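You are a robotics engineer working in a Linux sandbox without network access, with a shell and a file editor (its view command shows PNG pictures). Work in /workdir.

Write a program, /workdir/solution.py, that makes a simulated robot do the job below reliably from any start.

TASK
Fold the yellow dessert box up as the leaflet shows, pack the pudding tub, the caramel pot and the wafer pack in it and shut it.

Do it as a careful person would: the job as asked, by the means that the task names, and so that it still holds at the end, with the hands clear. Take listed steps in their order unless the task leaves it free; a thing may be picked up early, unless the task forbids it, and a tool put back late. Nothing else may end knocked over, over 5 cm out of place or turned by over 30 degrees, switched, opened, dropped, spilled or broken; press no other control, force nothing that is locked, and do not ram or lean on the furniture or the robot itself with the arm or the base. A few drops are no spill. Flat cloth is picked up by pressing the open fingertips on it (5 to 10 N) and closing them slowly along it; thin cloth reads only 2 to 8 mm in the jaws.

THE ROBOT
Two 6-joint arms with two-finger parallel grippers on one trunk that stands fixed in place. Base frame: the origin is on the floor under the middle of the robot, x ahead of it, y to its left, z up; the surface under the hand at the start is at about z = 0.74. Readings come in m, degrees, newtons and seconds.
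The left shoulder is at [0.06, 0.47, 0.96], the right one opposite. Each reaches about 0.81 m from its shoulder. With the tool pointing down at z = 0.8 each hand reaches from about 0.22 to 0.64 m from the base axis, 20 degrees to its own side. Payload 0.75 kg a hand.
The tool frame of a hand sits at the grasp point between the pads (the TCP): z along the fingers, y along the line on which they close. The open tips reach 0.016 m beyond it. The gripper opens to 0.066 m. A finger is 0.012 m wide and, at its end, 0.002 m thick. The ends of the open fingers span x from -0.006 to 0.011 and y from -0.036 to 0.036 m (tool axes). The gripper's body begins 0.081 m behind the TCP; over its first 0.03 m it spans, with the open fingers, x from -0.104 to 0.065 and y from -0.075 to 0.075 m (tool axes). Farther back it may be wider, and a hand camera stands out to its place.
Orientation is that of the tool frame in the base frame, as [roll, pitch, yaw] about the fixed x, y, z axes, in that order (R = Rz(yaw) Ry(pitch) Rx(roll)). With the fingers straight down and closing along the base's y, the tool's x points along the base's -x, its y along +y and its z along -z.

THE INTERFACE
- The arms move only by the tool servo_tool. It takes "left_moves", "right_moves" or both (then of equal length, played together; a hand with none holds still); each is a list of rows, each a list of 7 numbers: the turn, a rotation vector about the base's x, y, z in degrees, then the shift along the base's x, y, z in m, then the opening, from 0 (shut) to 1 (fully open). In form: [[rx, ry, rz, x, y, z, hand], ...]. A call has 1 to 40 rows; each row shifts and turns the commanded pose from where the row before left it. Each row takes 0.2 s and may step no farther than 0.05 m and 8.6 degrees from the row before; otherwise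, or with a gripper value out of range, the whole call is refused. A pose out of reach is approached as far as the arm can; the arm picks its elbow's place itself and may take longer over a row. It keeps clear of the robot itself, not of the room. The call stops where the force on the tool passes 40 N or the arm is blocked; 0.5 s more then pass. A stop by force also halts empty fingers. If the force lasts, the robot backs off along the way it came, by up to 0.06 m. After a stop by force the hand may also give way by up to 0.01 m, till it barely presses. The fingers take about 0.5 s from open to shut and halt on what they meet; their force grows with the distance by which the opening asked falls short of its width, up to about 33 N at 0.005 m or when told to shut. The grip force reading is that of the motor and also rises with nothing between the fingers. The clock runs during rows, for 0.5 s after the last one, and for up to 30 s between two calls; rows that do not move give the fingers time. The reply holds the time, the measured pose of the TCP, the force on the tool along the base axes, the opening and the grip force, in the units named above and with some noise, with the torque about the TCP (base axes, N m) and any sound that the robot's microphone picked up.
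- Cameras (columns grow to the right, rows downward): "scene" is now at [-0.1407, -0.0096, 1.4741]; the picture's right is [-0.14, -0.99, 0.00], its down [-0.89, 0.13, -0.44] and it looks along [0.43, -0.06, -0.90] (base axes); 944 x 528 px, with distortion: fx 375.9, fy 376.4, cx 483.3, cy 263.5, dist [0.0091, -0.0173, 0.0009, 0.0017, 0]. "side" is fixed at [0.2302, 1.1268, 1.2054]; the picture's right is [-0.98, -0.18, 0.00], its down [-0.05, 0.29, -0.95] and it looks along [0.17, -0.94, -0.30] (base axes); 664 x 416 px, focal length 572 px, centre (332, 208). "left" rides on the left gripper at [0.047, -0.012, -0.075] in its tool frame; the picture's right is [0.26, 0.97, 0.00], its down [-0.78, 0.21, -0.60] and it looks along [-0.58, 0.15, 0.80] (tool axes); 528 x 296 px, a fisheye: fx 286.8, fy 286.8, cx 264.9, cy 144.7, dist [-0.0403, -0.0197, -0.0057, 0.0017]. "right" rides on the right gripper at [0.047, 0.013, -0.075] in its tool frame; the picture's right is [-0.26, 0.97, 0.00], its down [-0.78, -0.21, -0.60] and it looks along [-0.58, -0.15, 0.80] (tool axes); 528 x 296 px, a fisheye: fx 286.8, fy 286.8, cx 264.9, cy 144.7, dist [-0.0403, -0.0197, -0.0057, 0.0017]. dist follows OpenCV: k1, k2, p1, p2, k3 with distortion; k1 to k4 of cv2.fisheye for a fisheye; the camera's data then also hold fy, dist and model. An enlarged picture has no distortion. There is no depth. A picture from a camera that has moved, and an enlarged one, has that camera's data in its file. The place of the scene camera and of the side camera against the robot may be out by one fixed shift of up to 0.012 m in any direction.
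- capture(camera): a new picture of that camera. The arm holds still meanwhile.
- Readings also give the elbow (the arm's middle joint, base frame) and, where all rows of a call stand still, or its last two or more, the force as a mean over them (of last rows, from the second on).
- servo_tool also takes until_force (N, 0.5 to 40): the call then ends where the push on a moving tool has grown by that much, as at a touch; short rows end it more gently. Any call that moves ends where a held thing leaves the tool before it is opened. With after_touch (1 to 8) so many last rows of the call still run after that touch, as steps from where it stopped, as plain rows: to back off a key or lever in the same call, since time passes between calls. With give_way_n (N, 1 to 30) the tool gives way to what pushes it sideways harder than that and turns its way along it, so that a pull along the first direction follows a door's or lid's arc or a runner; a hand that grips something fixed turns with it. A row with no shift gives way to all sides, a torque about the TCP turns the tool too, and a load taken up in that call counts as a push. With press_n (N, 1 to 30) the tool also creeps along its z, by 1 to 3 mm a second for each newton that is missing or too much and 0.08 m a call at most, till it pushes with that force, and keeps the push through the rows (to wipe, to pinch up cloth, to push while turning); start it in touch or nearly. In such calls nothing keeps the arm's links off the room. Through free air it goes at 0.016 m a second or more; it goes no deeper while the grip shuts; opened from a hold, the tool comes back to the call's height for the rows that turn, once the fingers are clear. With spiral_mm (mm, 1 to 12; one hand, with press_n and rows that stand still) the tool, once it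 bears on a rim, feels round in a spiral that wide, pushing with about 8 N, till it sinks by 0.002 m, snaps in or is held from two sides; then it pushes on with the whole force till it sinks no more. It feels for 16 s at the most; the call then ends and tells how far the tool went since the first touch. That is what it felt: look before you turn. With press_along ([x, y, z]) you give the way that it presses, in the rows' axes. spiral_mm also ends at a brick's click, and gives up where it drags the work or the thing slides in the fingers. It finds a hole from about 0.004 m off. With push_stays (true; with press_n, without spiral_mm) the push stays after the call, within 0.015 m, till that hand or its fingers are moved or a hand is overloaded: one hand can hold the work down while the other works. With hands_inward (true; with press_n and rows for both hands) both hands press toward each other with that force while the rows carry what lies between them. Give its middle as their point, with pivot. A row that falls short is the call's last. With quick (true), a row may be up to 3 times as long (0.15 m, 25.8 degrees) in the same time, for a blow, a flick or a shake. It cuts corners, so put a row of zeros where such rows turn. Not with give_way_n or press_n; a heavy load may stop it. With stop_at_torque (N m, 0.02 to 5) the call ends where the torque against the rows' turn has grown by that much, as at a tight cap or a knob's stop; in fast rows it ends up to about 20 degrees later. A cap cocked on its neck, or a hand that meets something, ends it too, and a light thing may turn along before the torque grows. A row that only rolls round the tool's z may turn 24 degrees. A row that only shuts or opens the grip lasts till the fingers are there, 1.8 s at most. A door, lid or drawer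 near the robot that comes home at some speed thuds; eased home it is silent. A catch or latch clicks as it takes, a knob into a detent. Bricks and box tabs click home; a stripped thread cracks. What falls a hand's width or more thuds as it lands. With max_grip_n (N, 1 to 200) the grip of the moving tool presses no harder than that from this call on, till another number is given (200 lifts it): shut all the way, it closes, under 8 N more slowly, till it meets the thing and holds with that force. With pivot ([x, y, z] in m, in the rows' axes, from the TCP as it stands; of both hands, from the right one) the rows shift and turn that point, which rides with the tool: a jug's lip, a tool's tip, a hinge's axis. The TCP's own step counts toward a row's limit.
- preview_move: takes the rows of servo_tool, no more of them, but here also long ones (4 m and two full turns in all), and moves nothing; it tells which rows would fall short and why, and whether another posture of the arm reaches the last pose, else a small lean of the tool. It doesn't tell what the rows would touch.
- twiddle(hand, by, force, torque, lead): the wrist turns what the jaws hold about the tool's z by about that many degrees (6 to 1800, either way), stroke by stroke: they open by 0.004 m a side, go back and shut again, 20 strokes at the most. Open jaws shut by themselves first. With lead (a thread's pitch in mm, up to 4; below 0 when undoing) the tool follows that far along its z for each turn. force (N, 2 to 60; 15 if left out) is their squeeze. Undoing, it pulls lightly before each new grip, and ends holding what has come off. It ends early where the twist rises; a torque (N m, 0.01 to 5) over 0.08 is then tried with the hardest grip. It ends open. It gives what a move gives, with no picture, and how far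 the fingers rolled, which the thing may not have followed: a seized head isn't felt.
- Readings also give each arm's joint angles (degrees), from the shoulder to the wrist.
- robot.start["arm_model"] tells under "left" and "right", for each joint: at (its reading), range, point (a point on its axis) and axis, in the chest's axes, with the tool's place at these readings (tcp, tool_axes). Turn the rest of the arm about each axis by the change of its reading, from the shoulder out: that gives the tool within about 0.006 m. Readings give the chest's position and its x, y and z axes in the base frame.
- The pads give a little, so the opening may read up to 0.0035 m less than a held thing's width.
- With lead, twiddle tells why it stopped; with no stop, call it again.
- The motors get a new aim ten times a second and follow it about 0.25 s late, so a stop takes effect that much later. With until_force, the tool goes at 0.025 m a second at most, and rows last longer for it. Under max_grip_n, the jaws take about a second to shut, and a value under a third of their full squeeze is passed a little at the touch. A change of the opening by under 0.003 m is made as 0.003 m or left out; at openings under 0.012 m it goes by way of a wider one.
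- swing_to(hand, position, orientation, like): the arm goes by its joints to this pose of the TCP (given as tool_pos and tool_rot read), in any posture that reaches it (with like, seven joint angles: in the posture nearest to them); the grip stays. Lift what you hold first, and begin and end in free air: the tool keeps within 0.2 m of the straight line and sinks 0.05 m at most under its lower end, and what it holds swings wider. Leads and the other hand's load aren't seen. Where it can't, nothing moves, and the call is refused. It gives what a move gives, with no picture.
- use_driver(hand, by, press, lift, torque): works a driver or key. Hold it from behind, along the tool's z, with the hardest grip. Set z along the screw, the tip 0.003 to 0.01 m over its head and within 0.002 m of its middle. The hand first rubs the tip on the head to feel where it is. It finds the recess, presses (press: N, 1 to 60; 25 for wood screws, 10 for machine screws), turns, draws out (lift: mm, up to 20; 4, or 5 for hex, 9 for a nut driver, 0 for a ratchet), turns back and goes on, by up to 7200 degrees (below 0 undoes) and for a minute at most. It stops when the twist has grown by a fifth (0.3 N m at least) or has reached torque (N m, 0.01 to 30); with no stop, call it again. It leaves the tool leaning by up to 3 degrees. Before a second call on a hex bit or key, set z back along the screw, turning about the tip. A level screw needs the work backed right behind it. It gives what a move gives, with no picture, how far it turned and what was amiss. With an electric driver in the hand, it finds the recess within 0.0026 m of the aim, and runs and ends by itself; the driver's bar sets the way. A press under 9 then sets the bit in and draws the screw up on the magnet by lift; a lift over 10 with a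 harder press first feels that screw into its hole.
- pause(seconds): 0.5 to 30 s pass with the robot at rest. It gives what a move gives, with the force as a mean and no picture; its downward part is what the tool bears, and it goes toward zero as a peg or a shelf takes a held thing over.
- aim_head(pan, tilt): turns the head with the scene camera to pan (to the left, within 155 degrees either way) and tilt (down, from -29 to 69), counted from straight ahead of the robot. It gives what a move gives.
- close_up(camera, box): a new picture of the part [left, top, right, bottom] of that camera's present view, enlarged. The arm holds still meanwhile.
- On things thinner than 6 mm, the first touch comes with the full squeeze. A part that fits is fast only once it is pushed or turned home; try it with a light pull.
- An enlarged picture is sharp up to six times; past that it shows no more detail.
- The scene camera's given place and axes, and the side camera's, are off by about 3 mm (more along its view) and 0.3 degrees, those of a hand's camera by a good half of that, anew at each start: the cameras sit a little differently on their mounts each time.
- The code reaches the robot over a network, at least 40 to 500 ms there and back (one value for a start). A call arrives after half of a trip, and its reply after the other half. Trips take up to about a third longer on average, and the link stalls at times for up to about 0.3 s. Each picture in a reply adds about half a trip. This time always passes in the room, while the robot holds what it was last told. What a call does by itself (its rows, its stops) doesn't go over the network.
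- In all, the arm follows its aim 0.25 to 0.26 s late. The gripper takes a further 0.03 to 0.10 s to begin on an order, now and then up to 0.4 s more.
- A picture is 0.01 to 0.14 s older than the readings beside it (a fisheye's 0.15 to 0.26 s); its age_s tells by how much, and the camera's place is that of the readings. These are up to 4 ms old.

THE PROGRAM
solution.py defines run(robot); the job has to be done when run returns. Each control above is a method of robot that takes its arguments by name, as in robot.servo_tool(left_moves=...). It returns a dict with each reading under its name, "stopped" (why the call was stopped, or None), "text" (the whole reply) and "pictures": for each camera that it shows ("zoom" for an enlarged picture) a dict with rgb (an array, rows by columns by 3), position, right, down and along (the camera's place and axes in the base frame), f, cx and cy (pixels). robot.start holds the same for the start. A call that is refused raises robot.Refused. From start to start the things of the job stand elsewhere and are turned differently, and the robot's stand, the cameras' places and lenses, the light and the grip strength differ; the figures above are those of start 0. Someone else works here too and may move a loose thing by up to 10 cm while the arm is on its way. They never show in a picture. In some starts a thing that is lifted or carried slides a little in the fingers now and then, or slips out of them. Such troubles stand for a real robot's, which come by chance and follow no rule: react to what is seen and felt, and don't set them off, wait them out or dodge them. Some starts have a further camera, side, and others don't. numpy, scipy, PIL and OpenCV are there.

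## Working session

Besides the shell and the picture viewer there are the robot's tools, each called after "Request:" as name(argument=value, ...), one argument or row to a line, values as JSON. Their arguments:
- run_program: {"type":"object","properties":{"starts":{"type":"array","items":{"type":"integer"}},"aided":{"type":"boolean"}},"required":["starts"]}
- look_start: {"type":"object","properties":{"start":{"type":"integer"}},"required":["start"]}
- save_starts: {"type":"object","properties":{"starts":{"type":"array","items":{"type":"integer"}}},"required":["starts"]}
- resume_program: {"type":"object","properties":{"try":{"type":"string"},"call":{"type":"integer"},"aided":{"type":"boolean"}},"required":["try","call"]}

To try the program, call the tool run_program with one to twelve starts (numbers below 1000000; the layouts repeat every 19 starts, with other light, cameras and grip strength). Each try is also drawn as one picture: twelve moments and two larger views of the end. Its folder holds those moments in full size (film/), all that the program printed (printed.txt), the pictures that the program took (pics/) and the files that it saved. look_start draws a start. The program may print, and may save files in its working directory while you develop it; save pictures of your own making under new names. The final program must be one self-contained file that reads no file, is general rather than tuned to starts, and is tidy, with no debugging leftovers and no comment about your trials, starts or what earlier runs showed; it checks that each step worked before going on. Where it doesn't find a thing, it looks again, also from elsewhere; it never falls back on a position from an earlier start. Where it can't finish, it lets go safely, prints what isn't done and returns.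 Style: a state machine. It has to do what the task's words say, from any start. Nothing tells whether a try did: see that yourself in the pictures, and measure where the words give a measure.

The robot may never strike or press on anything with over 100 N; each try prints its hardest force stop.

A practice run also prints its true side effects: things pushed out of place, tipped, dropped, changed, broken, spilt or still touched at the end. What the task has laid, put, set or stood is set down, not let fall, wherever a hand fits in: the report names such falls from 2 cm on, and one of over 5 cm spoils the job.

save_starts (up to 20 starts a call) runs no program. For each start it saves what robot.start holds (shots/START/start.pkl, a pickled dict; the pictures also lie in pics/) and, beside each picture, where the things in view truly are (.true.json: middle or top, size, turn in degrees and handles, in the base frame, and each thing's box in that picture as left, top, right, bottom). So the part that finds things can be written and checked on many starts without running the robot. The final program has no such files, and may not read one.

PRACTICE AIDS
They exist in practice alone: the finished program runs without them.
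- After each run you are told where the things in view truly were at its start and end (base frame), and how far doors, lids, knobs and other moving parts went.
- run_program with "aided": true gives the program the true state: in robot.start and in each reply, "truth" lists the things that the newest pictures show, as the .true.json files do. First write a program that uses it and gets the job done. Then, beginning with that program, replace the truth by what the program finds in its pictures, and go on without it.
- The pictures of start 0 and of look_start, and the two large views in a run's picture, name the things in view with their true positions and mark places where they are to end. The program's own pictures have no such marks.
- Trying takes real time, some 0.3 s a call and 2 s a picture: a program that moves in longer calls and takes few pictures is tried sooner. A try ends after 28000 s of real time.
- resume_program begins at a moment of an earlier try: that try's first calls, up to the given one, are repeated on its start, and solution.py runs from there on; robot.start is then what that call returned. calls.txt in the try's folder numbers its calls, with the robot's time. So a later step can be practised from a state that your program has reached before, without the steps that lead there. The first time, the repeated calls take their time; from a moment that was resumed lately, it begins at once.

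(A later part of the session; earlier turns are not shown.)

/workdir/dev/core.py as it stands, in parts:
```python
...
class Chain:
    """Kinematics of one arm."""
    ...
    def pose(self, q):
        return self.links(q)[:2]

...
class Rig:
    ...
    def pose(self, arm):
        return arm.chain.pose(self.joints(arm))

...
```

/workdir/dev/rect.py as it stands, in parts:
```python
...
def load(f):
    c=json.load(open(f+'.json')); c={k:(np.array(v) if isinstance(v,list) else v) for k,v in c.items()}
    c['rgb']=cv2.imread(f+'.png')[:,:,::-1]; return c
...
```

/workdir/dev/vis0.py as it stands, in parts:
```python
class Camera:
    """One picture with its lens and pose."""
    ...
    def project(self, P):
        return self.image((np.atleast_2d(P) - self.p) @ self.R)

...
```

View /tmp/m.png

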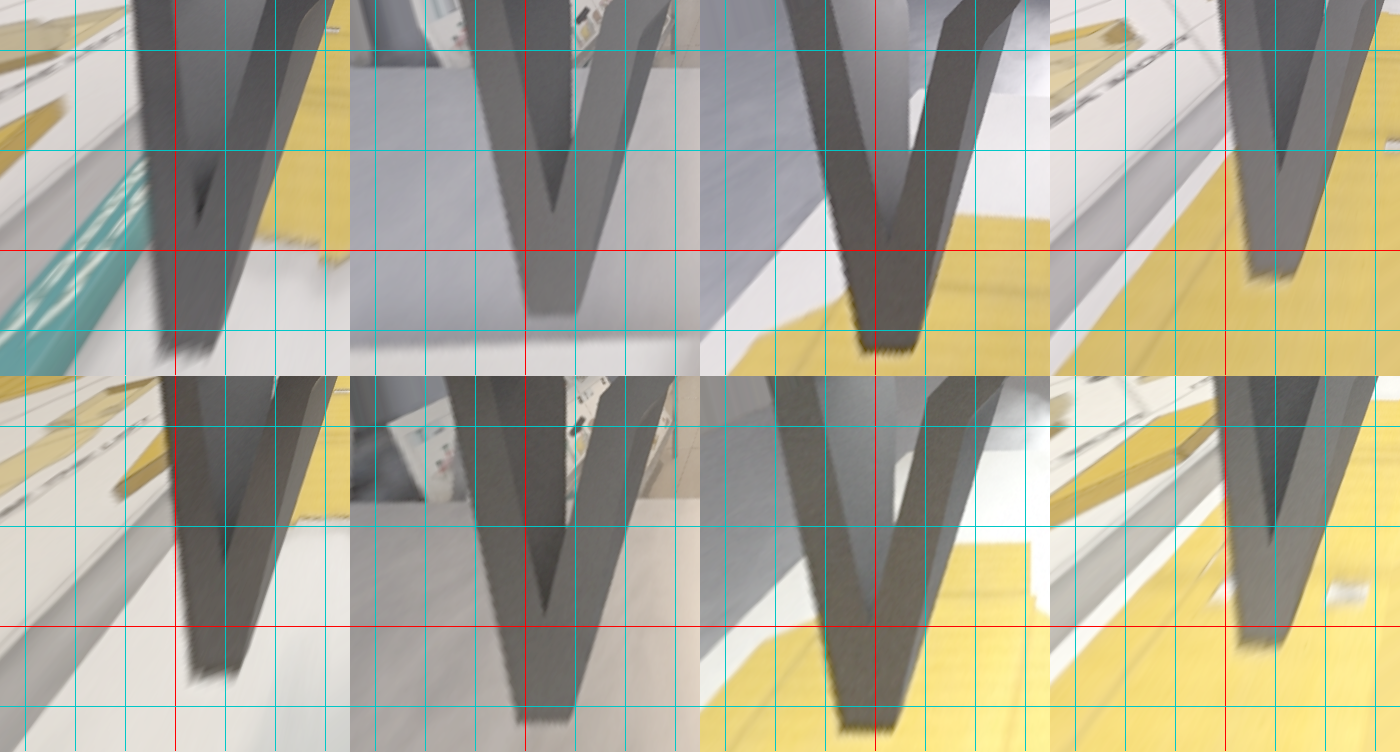

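```bash
cd /workdir/dev; cat > /tmp/t.py <<'E'
exec(open('/workdir/dev/core.py').read()); exec(open('/workdir/dev/vis0.py').read())
import pickle,itertools,json
BOX=[((-.03,.035),(-.075,.075),(-.102,-.081)),((-.03,.03),(-.03,.03),(-.2,-.1)),((-.104,-.03),(-.024,.024),(-.15,-.095)),((.035,.065),(-.03,.03),(-.1,-.066))]
def draw(c,poses,k):
    im=cv2.resize(c.rgb[:,:,::-1],None,fx=k,fy=k,interpolation=cv2.INTER_CUBIC); im=(255*(im/255)**0.6).astype(np.uint8)
    for p,R in poses:
        for b,col in zip(BOX,[(0,0,255),(0,255,0),(255,0,0),(255,0,255)]):
            V=np.array(list(itertools.product(*b))); u=((c.project(V@R.T+p)+.5)*k).astype(int)
            for i in range(8):
                for j in range(i):
                    if (V[i]!=V[j]).sum()==1: cv2.line(im,tuple(u[i].tolist()),tuple(u[j].tolist()),col,1)
    return im
s=pickle.load(open('/workdir/shots/3/start.pkl','rb')); c=Camera(s['pictures']['side']); ch=Chain(s,'left')
a=draw(c,[ch.pose(ch.home+np.radians([.75,-.07,.26,-2.03,-.59,1.47]))],3.2)[:640,200:1000]
s=pickle.load(open('/workdir/shots/0/start.pkl','rb')); c=Camera(s['pictures']['scene']); ch=Chain(s,'right')
b=draw(c,[ch.pose(ch.home+np.radians([-0.97,-0.28,0.17,2.24,0.86,-0.39]))],4.5)[:640,1850:2650]
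cv2.imwrite('/tmp/m.png',np.hstack([a,b]))
E
python /tmp/t.py
```

```text
(no output)
```

View /tmp/m.png

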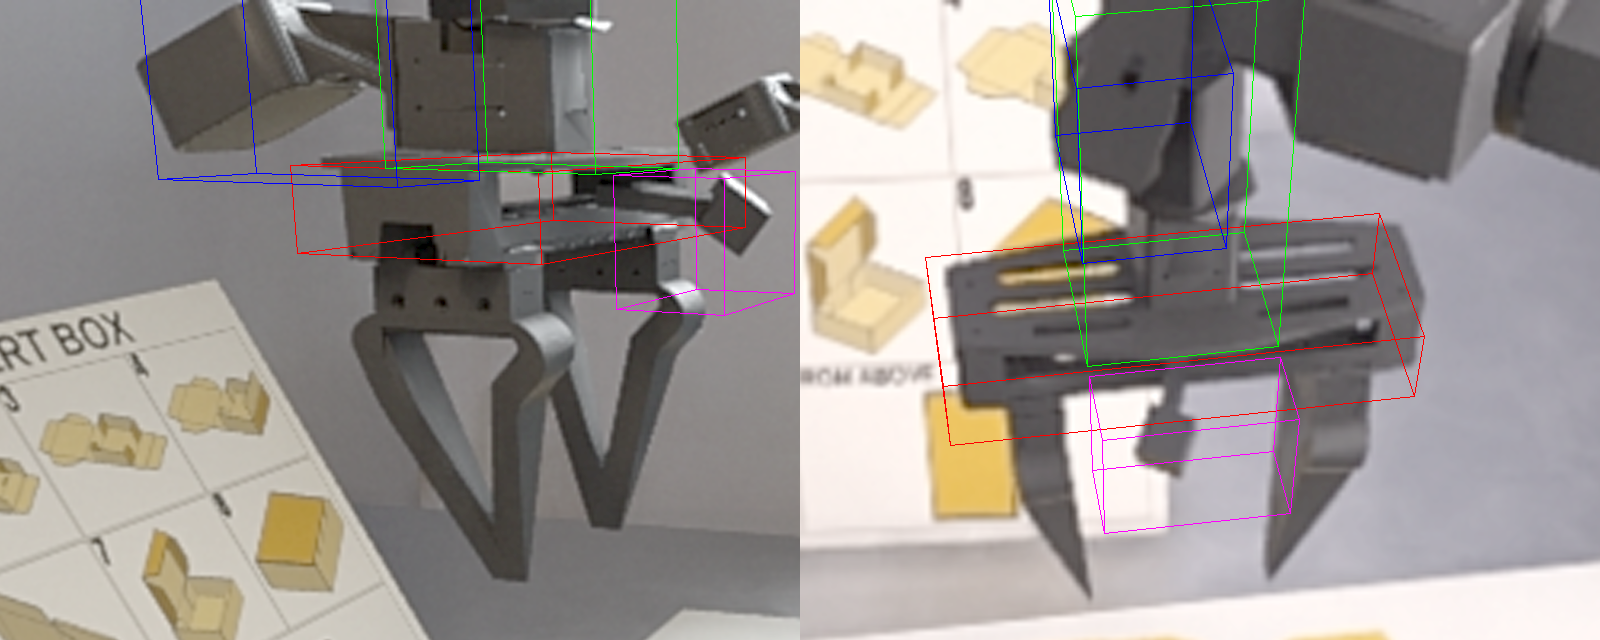

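```bash
cd /workdir; ls dev runs
```

```text
dev:
an10.py
an11.py
an12.py
an13.py
an14.py
an4.py
an5.py
an9.py
bot.py
core.py
dbg.py
e1.py
e10.py
e11.py
e12.py
e13.py
e14.py
e2.py
e3.py
e4.py
e5.py
e6.py
e7.py
e8.py
e9.py
fake.py
go.sh
kin.py
last.sh
lib0.py
mk.sh
mont.py
rect.py
vis0.py

runs:
002_start0
003_start0
004_start0
005_start0
006_start0
007_start0
008_start0
008_start21
009_start0
010_start6
011_start6
012_start6
013_start6
014_start6
015_start6
016_start0
016_start3
016_start6
017_start0
018_start0
019_start0
020_start0
021_start0
022_start0
```

```bash
cd /workdir/dev; cat core.py; cat dbg.py
```

```text
import cv2
import numpy as np
from scipy.spatial.transform import Rotation as Rot

X, Y, Z = np.eye(3)


def unit(v):
    v = np.asarray(v, float)
    return v / np.linalg.norm(v)


def turn(axis, degrees):
    return Rot.from_rotvec(np.radians(degrees) * unit(axis)).as_matrix()


def log_rot(R):
    return Rot.from_matrix(R).as_rotvec()


def exp_rot(v):
    return Rot.from_rotvec(v).as_matrix()


def frame(z, y):
    """Tool axes with the fingers along z that close as nearly along y as can be."""
    z = unit(z)
    y = unit(np.asarray(y, float) - z * np.dot(y, z))
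    return np.c_[np.cross(y, z), y, z]


def cross(a, b):
    return a[..., [1, 2, 0]] * b[..., [2, 0, 1]] - a[..., [2, 0, 1]] * b[..., [1, 2, 0]]


JOINTS = [0, 1, 3, 4, 5, 6]
STIFFNESS = np.array([43, 265, 227, 10, 37, 10.4])
FRICTION = np.radians([0.18, 0.65, 0.39, 0.14, 0.1, 0.25])
SAG = np.radians([0, -0.17, -0.16, -0.9, -0.5, 0])
LAG = np.array([0.05, 0, 0, 0.58, 0.08, 0.03])
FULL_GAP = 0.066


class Chain:
    """Kinematics of one arm."""

    def __init__(self, start, hand):
        model, chest = start['arm_model'][hand], np.array(start['chest position'])
        self.home = np.radians(np.array(model['at'])[JOINTS])
        self.limits = np.radians(np.array(model['range'])[JOINTS])
        self.points = np.array(model['point'])[JOINTS] + chest
        self.axes = np.array([unit(model['axis'][i]) for i in JOINTS])
        self.skews = np.array([np.cross(np.eye(3), a) for a in self.axes])
        self.squares = self.skews @ self.skews
        self.tcp = np.array(model['tcp']) + chest
        self.tool = Rot.from_matrix(np.array(model['tool_axes']).T).as_matrix()

    def links(self, q):
        d = (q - self.home)[:, None, None]
        turns = np.eye(3) + np.sin(d) * self.skews + (1 - np.cos(d)) * self.squares
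        R, t, points, axes = np.eye(3), np.zeros(3), np.empty((6, 3)), np.empty((6, 3))
        for i in range(6):
            points[i], axes[i] = R @ self.points[i] + t, R @ self.axes[i]
            R = R @ turns[i]
            t = points[i] - R @ self.points[i]
        return R @ self.tcp + t, R @ self.tool, points, axes

    def pose(self, q):
        return self.links(q)[:2]

    def solve(self, p, R, q, rounds=40):
        """Joint angles for a pose, from the guess q on, and the miss that is left."""
        for _ in range(rounds):
            p1, R1, points, axes = self.links(q)
            e = np.concatenate([p - p1, 0.2 * cv2.Rodrigues(R @ R1.T)[0].ravel()])
            if e @ e < 1e-10:
                break
            J = np.vstack([cross(axes, p1 - points).T, 0.2 * axes.T])
            d = np.linalg.solve(J.T @ J + (1e-6 + 0.02 * (e @ e)) * np.eye(6), J.T @ e)
            q = np.clip(q + d * min(1, 0.3 / (np.abs(d).max() + 1e-12)), *self.limits.T)
        return q, np.sqrt(e @ e)

    def give(self, q, force):
        """How far the motors' aim has to lead to bear the arm's weight and push with a force."""
        p, R, points, axes = self.links(q)
        centres = np.vstack([(points[1:5] + points[2:6]) / 2, p - 0.12 * R[:, 2]])
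        weights = 9.81 * np.array([0.8, 0.32, 0.41, 0.12, 0.6])
        moments = np.array([weights[max(i - 1, 0):] @ (centres[max(i - 1, 0):] - points[i]) for i in range(6)])
        gravity = (cross(moments, -Z) * axes).sum(1)
        return SAG * gravity + (cross(p + 0.016 * R[:, 2] - points, force) * axes).sum(1) / STIFFNESS


class Arm:
    """What one arm has been told, in true poses, and the rows that tell it more."""

    def __init__(self, start, hand):
        self.name, self.chain = hand, Chain(start, hand)
        self.offset = np.zeros(6)
        self.gap, self.force = FULL_GAP, np.zeros(3)
        self.restart(self.chain.home)

    def restart(self, q):
        self.q, self.lead, self.trim, self.force = q, np.zeros(6), np.zeros(6), np.zeros(3)
        self.p, self.R = self.chain.pose(q)
        self.told = self.aim()

    def aim(self, haste=0):
        q = self.q - self.offset + self.chain.give(self.q, self.force) + self.lead + self.trim + haste
        return self.chain.pose(q)

    def row(self, haste=0, limit=1):
        p, R = self.aim(haste)
        step = np.r_[np.degrees(log_rot(R @ self.told[1].T)), p - self.told[0]]
        self.told = p, R
        n = int(max(np.linalg.norm(step[:3]) / 8.4, np.linalg.norm(step[3:]) / 0.048) / limit) + 1
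        return [[*(step / n).tolist(), float(self.gap / FULL_GAP)]] * n

    def rows(self, way, step, turn_step, limit=1):
        states, q = [], self.q
        for point in way:
            p0, R0, f0, g0 = states[-1][1:] if states else (self.p, self.R, self.force, self.gap)
            p1, R1 = np.asarray(point.get('p', p0), float), point.get('R', R0)
            f1, g1 = np.asarray(point.get('force', f0), float), point.get('gap', g0)
            v = log_rot(R1 @ R0.T)
            n = point.get('rows') or int(max(np.linalg.norm(p1 - p0) / point.get('step', step),
                                             np.degrees(np.linalg.norm(v)) / turn_step,
                                             np.linalg.norm(f1 - f0) / 5) - 1e-6) + 1
            for t in np.arange(1, n + 1) / n:
                p, R = p0 + (p1 - p0) * t, exp_rot(v * t) @ R0
                q, miss = self.chain.solve(p, R, q)
                if miss > 0.002 and t == 1: print('MISS', self.name, round(miss, 4), np.round(np.degrees(q)))
                states.append((q, p, R, f0 + (f1 - f0) * t, g0 + (g1 - g0) * t))
        out = []
        for state, following in zip(states + states[-1:], states[1:] + states[-1:] * 2):
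            haste = LAG * (following[0] - self.q) / 0.4
            self.lead = np.clip(self.lead + 4 * (state[0] - self.q), -FRICTION, FRICTION)
            self.q, self.p, self.R, self.force, self.gap = state
            out += self.row(haste, limit)
        return out


class Rig:
    """Both arms and the cameras."""

    def __init__(self, robot):
        self.robot, self.reading = robot, robot.start
        self.pictures = dict(robot.start['pictures'])
        self.left, self.right = Arm(robot.start, 'left'), Arm(robot.start, 'right')

    def call(self, tool, **arguments):
        reply = getattr(self.robot, tool)(**arguments)
        if 'left_tool_pos' in reply:
            self.reading = reply
        self.pictures.update(reply.get('pictures') or {})
        return reply

    def read_pose(self, arm):
        angles = self.reading[arm.name + '_tool_rot']
        return np.array(self.reading[arm.name + '_tool_pos']), Rot.from_euler('xyz', angles, degrees=True).as_matrix()

    def joints(self, arm):
        q = np.radians(np.array(self.reading[arm.name + '_joint angles'])[JOINTS])
        return q + arm.offset

    def pose(self, arm):
        return arm.chain.pose(self.joints(arm))

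    def gap(self, arm):
        return self.reading[arm.name + '_opening']

    def swing(self, arm, p, R, guess=None):
        q, miss = arm.chain.solve(np.asarray(p, float), R, arm.q if guess is None else guess, 200)
        if miss > 0.002: print('MISS swing', arm.name, round(miss, 4), np.round(np.degrees(q)))
        arm.restart(q)
        self.call('swing_to', hand=arm.name, position=arm.told[0].tolist(),
                  orientation=Rot.from_matrix(arm.told[1]).as_euler('xyz', degrees=True).tolist(),
                  like=np.insert(np.degrees(q - arm.offset), 2, 0).tolist())

    def play(self, rows, wait=0, **options):
        count = max(map(len, rows.values())) + wait
        rows = {arm: r + [[0] * 6 + [r[-1][6]]] * (count - len(r)) for arm, r in rows.items()}
        for i in range(0, count, 40):
            reply = self.call('servo_tool', **{arm.name + '_moves': r[i:i + 40] for arm, r in rows.items()}, **options)
            if reply['stopped'] or 'out of reach' in reply['text']:
                print('STOP', reply['stopped'], [l[:200] for l in reply['text'].split('\n') if 'reach' in l])
                break
        return reply

    def move(self, arm, *way, step=0.03, turn_step=7, wait=0, **options):
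        return self.play({arm: arm.rows(way, step, turn_step, 3 if options.get('quick') else 1)}, wait, **options)

    def settle(self, *arms, within=0.001, tries=3):
        for _ in range(tries):
            rows = {}
            for arm in arms:
                if np.linalg.norm(self.pose(arm)[0] - arm.p) > within:
                    e = arm.q - self.joints(arm)
                    arm.trim = arm.trim + 0.8 * e
                    arm.lead = arm.lead + 0.6 * (np.clip(arm.lead + 6 * e, -FRICTION, FRICTION) - arm.lead)
                    rows[arm] = arm.row()
            if not rows:
                break
            self.play(rows, wait=1)


def tip(side=0, gap=FULL_GAP):
    """The inner edge of a fingertip in the tool frame; side is +1 or -1, or 0 for the point between them."""
    return np.array([0.0025, side * gap / 2, 0.016])


def at(point, R, local=tip(), **more):
    """The waypoint that puts a point of the tool at a place."""
    return dict(p=np.asarray(point, float) - R @ local, R=R, **more)
import pickle, copy
np.set_printoptions(precision=4, suppress=True, linewidth=200)
OFF={0:([-0.18,-0.3,0.32,1.16,-0.77,0.81],[-0.97,-0.28,0.17,2.24,0.86,-0.39]),6:([.78,.4,-.97,-2.85,2.09,-2.71],[.75,0,-.18,-3.42,.51,2.05]),3:([.75,-.07,.26,-2.03,-.59,1.47],[.76,.26,-.2,-1.47,-.08,1.27])}
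DOWN=frame(-Z,Y)
def truth(r): return {t['name'].replace('yellow dessert box ',''):t for t in r.get('truth',[])}
SH={'right side':'Sn','left side':'Sf','right front ear':'FEn','left front ear':'FEf','right back ear':'BEn','left back ear':'BEf','front wall':'F','wall top':'T','inner wall':'I','back wall':'B','lid':'L','lid flap':'Fl','right lid wing':'Wn','left lid wing':'Wf'}
class Dev(Rig):
    def __init__(s,robot,start=None):
        super().__init__(robot); s.n=0; s.T={}; s.ang={}
        if start is not None:
            for a,o in zip((s.left,s.right),OFF[start]): a.offset=np.radians(o); a.restart(a.chain.home+a.offset)
        s.note(robot.start)
    def note(s,r):
        T=truth(r); s.T.update(T); s.seen=T
        s.ang.update({SH[k]:t['now'] for k,t in T.items() if 'now' in t})
        if 'yellow dessert box' in T:
            b=T['yellow dessert box']; s.c=np.array([*b['centre'][:2],0.756]); s.yaw=(b['yaw']%360)-180
    def call(s,tool,**k):
        r=super().call(tool,**k); s.n+=1
        if r.get('pictures'): s.note(r)
        if 'text' in r:
            for l in r['text'].split('\n'):
                if any(w in l for w in('click','thud','crack','sound','heard')): print('  ~',s.n,l[:160])
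        d={k:v for k,v in s.__dict__.items() if k not in('robot','pictures','reading','left','right')}
        with open('snap.pkl','ab') as f: pickle.dump((s.n,d,{a.name:{k:(v.__dict__ if k=='chain' else v) for k,v in a.__dict__.items()} for a in(s.left,s.right)},{k:dict(c,rgb=np.zeros(c['rgb'].shape[:2]+(0,))) for k,c in s.pictures.items()},{k:v for k,v in s.reading.items() if k!='pictures'}),f)
        return r
    @classmethod
    def resume(cls,robot,run,n):
        s=cls.__new__(cls); s.robot=robot
        with open(f'/workdir/runs/{run}/snap.pkl','rb') as f:
            while True:
                m,d,A,s.pictures,s.reading=pickle.load(f)
                if m==n: break
        s.__dict__.update(d)
        for h,d in A.items():
            a=Arm.__new__(Arm); a.__dict__.update(d); a.chain=Chain.__new__(Chain); a.chain.__dict__.update(d['chain']); setattr(s,h,a)
        return s
    def B(s,u,v,z=0): return s.c+turn(Z,s.yaw)@np.array([u,v,z])/1000
    def D(s,*d): return turn(Z,s.yaw)@np.array(d,float)
    def zoom(s,cam,P,half):
        c=s.pictures[cam]; Q=np.asarray(P)-c['position']; d=Q@c['along']; u=np.array([c['cx']+c['f']*(Q@c['right'])/d,c['cy']+c['f']*(Q@c['down'])/d]); H,W=c['rgb'].shape[:2]; k=c['f']*half/d
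        return s.call('close_up',camera=cam,box=[float(u[0]-k),float(u[1]-k*H/W),float(u[0]+k),float(u[1]+k*H/W)])
    def see(s,tag='',arm=None,cam='side',P=None,half=0.17):
        s.zoom(cam,s.c+[0,0,0.03] if P is None else P,half); b=s.seen.get('yellow dessert box')
        t=f'[{s.n}] {tag} '+(f"box {b['centre'][0]:.3f} {b['centre'][1]:.3f} y{s.yaw:.0f} t{b['tilt']} " if b else '')+' '.join(f'{SH[k]}={t["now"]:.0f}' for k,t in sorted(s.seen.items()) if 'now' in t and abs(t['now'])>0.9)
        if arm is not None: t+=' | '+s.err(arm)
        print(t)
    def err(s,arm):
        p,R=s.pose(arm); r=s.reading
        return 'e%s r%s F%s g%.1f/%.0f'%(np.round((p-arm.p)*1000).astype(int),np.round(np.degrees(log_rot(R@arm.R.T))).astype(int),np.round(r[arm.name+'_contact_force']).astype(int),1000*s.gap(arm),r[arm.name+'_grip_force'])
```

```bash
cd /workdir/dev; cat vis0.py; cat e14.py; cat go.sh; cat fake.py
```

```text
class Camera:
    """One picture with its lens and pose."""
    def __init__(self, pic):
        self.rgb = np.asarray(pic['rgb'])
        self.p = np.array(pic['position'], float)
        self.R = Rot.from_matrix(np.array([pic['right'], pic['down'], pic['along']], float).T).as_matrix()
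        self.f = np.array([pic['f'], pic.get('fy', pic['f'])], float)
        self.c = np.array([pic['cx'], pic['cy']], float) - 0.5
        self.k = np.array(pic['dist'], float) if pic.get('dist') is not None else None
        self.fisheye = pic.get('model') == 'fisheye'
        self.size = np.array(self.rgb.shape[1::-1])

    def image(self, Q):
        """Pixels of points that are given in the camera's axes."""
        if self.fisheye:
            r = np.hypot(Q[:, 0], Q[:, 1]) + 1e-12
            t = np.minimum(np.arctan2(r, Q[:, 2]), 1.3)
            xy = Q[:, :2] * (t * (1 + np.polyval(np.r_[self.k[::-1], 0], t * t)) / r)[:, None]
        else:
            xy = Q[:, :2] / np.maximum(Q[:, 2:], 1e-3)
            if self.k is not None:
                k1, k2, p1, p2, k3 = self.k
                x, y = xy.T
                s = np.minimum(x * x + y * y, 2.5)
                g = 1 + s * (k1 + s * (k2 + s * k3))
                xy = np.c_[x * g + 2 * p1 * x * y + p2 * (s + 2 * x * x), y * g + p1 * (s + 2 * y * y) + 2 * p2 * x * y]
        return xy * self.f + self.c

    def project(self, P):
        return self.image((np.atleast_2d(P) - self.p) @ self.R)

    def sees(self, px, margin=2):
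        return ((px >= margin) & (px <= self.size - 1 - margin)).all(-1)

def sample(img, px):
    px = np.asarray(px, np.float32)
    flat = px.reshape(-1, 2); n=len(flat)
    pad = np.resize(flat, (-(-n // 1000) * 1000, 2)).reshape(-1, 1000, 2)
    out = cv2.remap(img, pad, None, cv2.INTER_LINEAR, borderMode=cv2.BORDER_REPLICATE)
    return out.reshape((-1,) + img.shape[2:])[:n].reshape(px.shape[:-1] + img.shape[2:])
HALF=[(32,168),(35,171),(67,171),(70,168),(86,168),(89,116),(94,116),(94,68),None,(95.3,65),(95.3,123),(128,123),(137.7,103.5),(137.7,64.5),(139.7,64.5),(139.7,-63.5),(137.7,-64.5),(137.7,-98.5),(128,-118),(95.3,-118),None,(87.5,-121.7),(93.3,-122.8),(99.8,-126.7),(110.7,-137.4),(118.7,-149.3),(126.6,-164.4),(126.6,-215.5),(87.5,-231.8),(87.5,-238),(82,-239),(70,-277)]
def outline(step=5):
    segs=[((-32,168),(32,168)),((70,-277),(-70,-277))]
    for a,b in zip(HALF,HALF[1:]):
        if a and b and a not in[(94,116),(95.3,65)]: segs+=[(a,b),((-b[0],b[1]),(-a[0],a[1]))]
    P=[];N=[];I=[]
    for k,(a,b) in enumerate(segs):
        a,b=np.array(a,float),np.array(b,float); L=np.linalg.norm(b-a)
        if L<8: continue
        n=int(L/step); t=(b-a)/L
        for i in range(n): P.append(a+t*(2+(L-4)*(i+.5)/n)); N.append([-t[1],t[0]]); I.append(k)
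    return np.array(P)/1000,np.array(N),np.array(I),segs
def yellow(rgb):
    f=rgb.astype(np.float32); return np.minimum(f[...,0],1.3*f[...,1])-f[...,2]
def edges(cam,Y,P,N,reach):
    px=cam.project(P); T=np.cross([0,0,1],N); t=cam.project(P+0.001*T)-px; n=np.c_[t[:,1],-t[:,0]]; n/=np.linalg.norm(n,axis=1)[:,None]+1e-12
    n*=np.sign(((cam.project(P+0.001*N)-px)*n).sum(1))[:,None]
    s=np.arange(-reach-3,reach+3.1,0.5); q=px[:,None]+s[None,:,None]*n[:,None]; y=sample(Y,q); br=sample(cam.rgb.astype(np.float32).max(2),q+4*n[:,None])
    d=y[:,2:-10]-y[:,10:-2]; d1=y[:,4:-8]-y[:,8:-4]
    ok=(d>0.55*y[:,2:-10])&(d>30)&(br[:,6:-6]>0.6*y[:,2:-10])&cam.sees(q[:,6:-6],3)
    sc=np.where(ok,d1,0); j=sc.argmax(1); i=np.arange(len(j)); good=(sc[i,j]>0)&(j>0)&(j<sc.shape[1]-1)
    j=np.clip(j,1,sc.shape[1]-2); a,b,c=d1[i,j-1],d1[i,j],d1[i,j+1]
    off=s[6:-6][j]+0.25*np.clip((a-c)/np.minimum(a-2*b+c,-1e-6),-1,1)
    return good,px+off[:,None]*n,n
def fit_cam(cam,P,N,reaches=(30,20,12,6,4,3,3)):
    from scipy.optimize import least_squares
    Y=yellow(cam.rgb); p0,R0=cam.p.copy(),cam.R.copy(); x=np.zeros(6)
    def put(x): cam.p=p0+x[:3]; cam.R=Rot.from_rotvec(x[3:]).as_matrix()@R0
    for r in reaches:
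        g,q,n=edges(cam,Y,P,N,r)
        def res(x):
            put(x); return np.r_[((cam.project(P[g])-q[g])*n[g]).sum(1),x[:3]/0.01*r/6,x[3:]/0.06*r/6]
        o=least_squares(res,x,loss='cauchy',f_scale=max(0.4,r/6),x_scale=[.01]*3+[.05]*3); x=o.x; e=res(x)[:-6]
    return g,q,n,e,np.linalg.inv(o.jac.T@o.jac)
def run(robot):
    b=Dev(robot,0); A=b.right; H=b.left
    b.swing(A,[0.3,-0.25,0.95],frame(-Z,-X))
    RH=frame([-0.1,-0.6,-1],X); P=b.B(25,10,3)
    b.swing(H,**at(P+0.1*Z,RH)); b.move(H,at(P+0.01*Z,RH,gap=0.04)); b.settle(H); b.move(H,at(P,RH,step=0.004),dict(force=-20*Z)); print('hold',b.err(H))
    for tilt,push in ((8,5),(0,5),(15,3)):
        out=b.D(-1,0,0); C=b.B(-91.5,-15); R=turn(np.cross(out,Z),-tilt)@frame(-Z,out); lo=tip(1,0.066); O=C+0.053*out
        b.move(A,at(O+0.05*Z,R,lo),at(O+0.008*Z,R,lo)); b.settle(A)
        b.move(A,at(O,R,lo,step=0.004),dict(force=-3*Z),at(C+0.048*out,R,lo,force=-2*Z-(push+1)*out,rows=4),wait=4); E=C+0.048*out+0.006*Z
        b.see(f'push {tilt} {push}',A,P=E,half=0.03)
        def arc(t): return C+0.048*(np.cos(np.radians(t))*out+np.sin(np.radians(t))*Z)
        for t in (4,9,14,22):
            b.move(A,at(arc(t),R,lo,force=-push*out+t/15*Z,rows=1)); b.see(f' t {t}',A,P=E,half=0.03)
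        b.move(A,at(arc(25)+0.015*out+0.02*Z,R,lo,force=0*Z))
#!/bin/bash
# go.sh start files... : build + dry run, show only trouble
s=$1; shift; cd /workdir/dev; ./mk.sh core.py dbg.py "$@"; python fake.py $s 2>&1 | grep -E 'MISS|FAKE|Error|line |HIT' | head -${N:-12}
"""dry run: python fake.py START [run n]"""
import sys,os,pickle,json,runpy,numpy as np
from scipy.spatial.transform import Rotation as Rot
st=int(sys.argv[1]); os.makedirs('/tmp/fake',exist_ok=True); os.chdir('/tmp/fake')
if os.path.exists('snap.pkl'): os.remove('snap.pkl')
M=runpy.run_path('/workdir/solution.py')
class Refused(Exception): pass
class Fake:
    Refused=Refused
    def __init__(s):
        s.start=pickle.load(open(f'/workdir/shots/{st}/start.pkl','rb')); T={}
        for c in('scene','side','left','right'):
            T.update({t['name']:t for t in json.load(open(f'/workdir/shots/{st}/pics/000_{c}.true.json'))['things']})
        s.start['truth']=list(T.values()); s.r=dict(s.start); s.ch={h:M['Chain'](s.start,h) for h in('left','right')}
        s.q={h:c.home.copy() for h,c in s.ch.items()}; s.cmd={h:c.pose(c.home+c.give(c.home,np.zeros(3))) for h,c in s.ch.items()}; s.t=0
        if len(sys.argv)>2:
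            b=M['Dev'].resume(None,sys.argv[2],int(sys.argv[3]))
            for a in(b.left,b.right): s.q[a.name]=a.q-a.offset; s.cmd[a.name]=a.told
            s.start['truth']=list(b.T.values()); s.r['truth']=s.start['truth']
    def put(s,h):
        c=s.ch[h]; s.q[h],e=c.solve(*s.cmd[h],s.q[h]); q=s.q[h]-c.give(s.q[h],np.zeros(3)); p,R=c.pose(q)
        s.r.update({h+'_tool_pos':p.tolist(),h+'_tool_rot':Rot.from_matrix(R).as_euler('xyz',degrees=True).tolist(),h+'_joint angles':np.insert(np.degrees(q),2,0).tolist()}); return e
    def rep(s,**k): return dict(s.r,**dict(dict(pictures={},text='',stopped=None),**k))
    def swing_to(s,hand,position,orientation,like):
        s.q[hand]=np.radians(np.delete(like,2)); s.cmd[hand]=(np.array(position),Rot.from_euler('xyz',orientation,degrees=True).as_matrix()); s.put(hand); return s.rep()
    def servo_tool(s,**k):
        for h in('left','right'):
            for r in k.get(h+'_moves',[]):
                m=3 if k.get('quick') else 1; assert np.linalg.norm(r[:3])<8.6*m and np.linalg.norm(r[3:6])<0.05*m and 0<=r[6]<=1,r
                p,R=s.cmd[h]; s.cmd[h]=(p+r[3:6],Rot.from_rotvec(r[:3],degrees=True).as_matrix()@R); e=s.put(h); s.r[h+'_opening']=r[6]*.066
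                if e>0.002: print('FAKE: reach',h,round(e,4),np.round(np.degrees(s.q[h])))
        return s.rep()
    def close_up(s,camera,box): return dict(pictures={'zoom':s.start['pictures']['side']},truth=s.start['truth'],text='',stopped=None)
    def capture(s,camera): return dict(pictures={camera:s.start['pictures'][camera]},truth=s.start['truth'],text='',stopped=None)
    def pause(s,seconds): return s.rep()
    def aim_head(s,pan,tilt): return s.rep()
M['run'](Fake())
```

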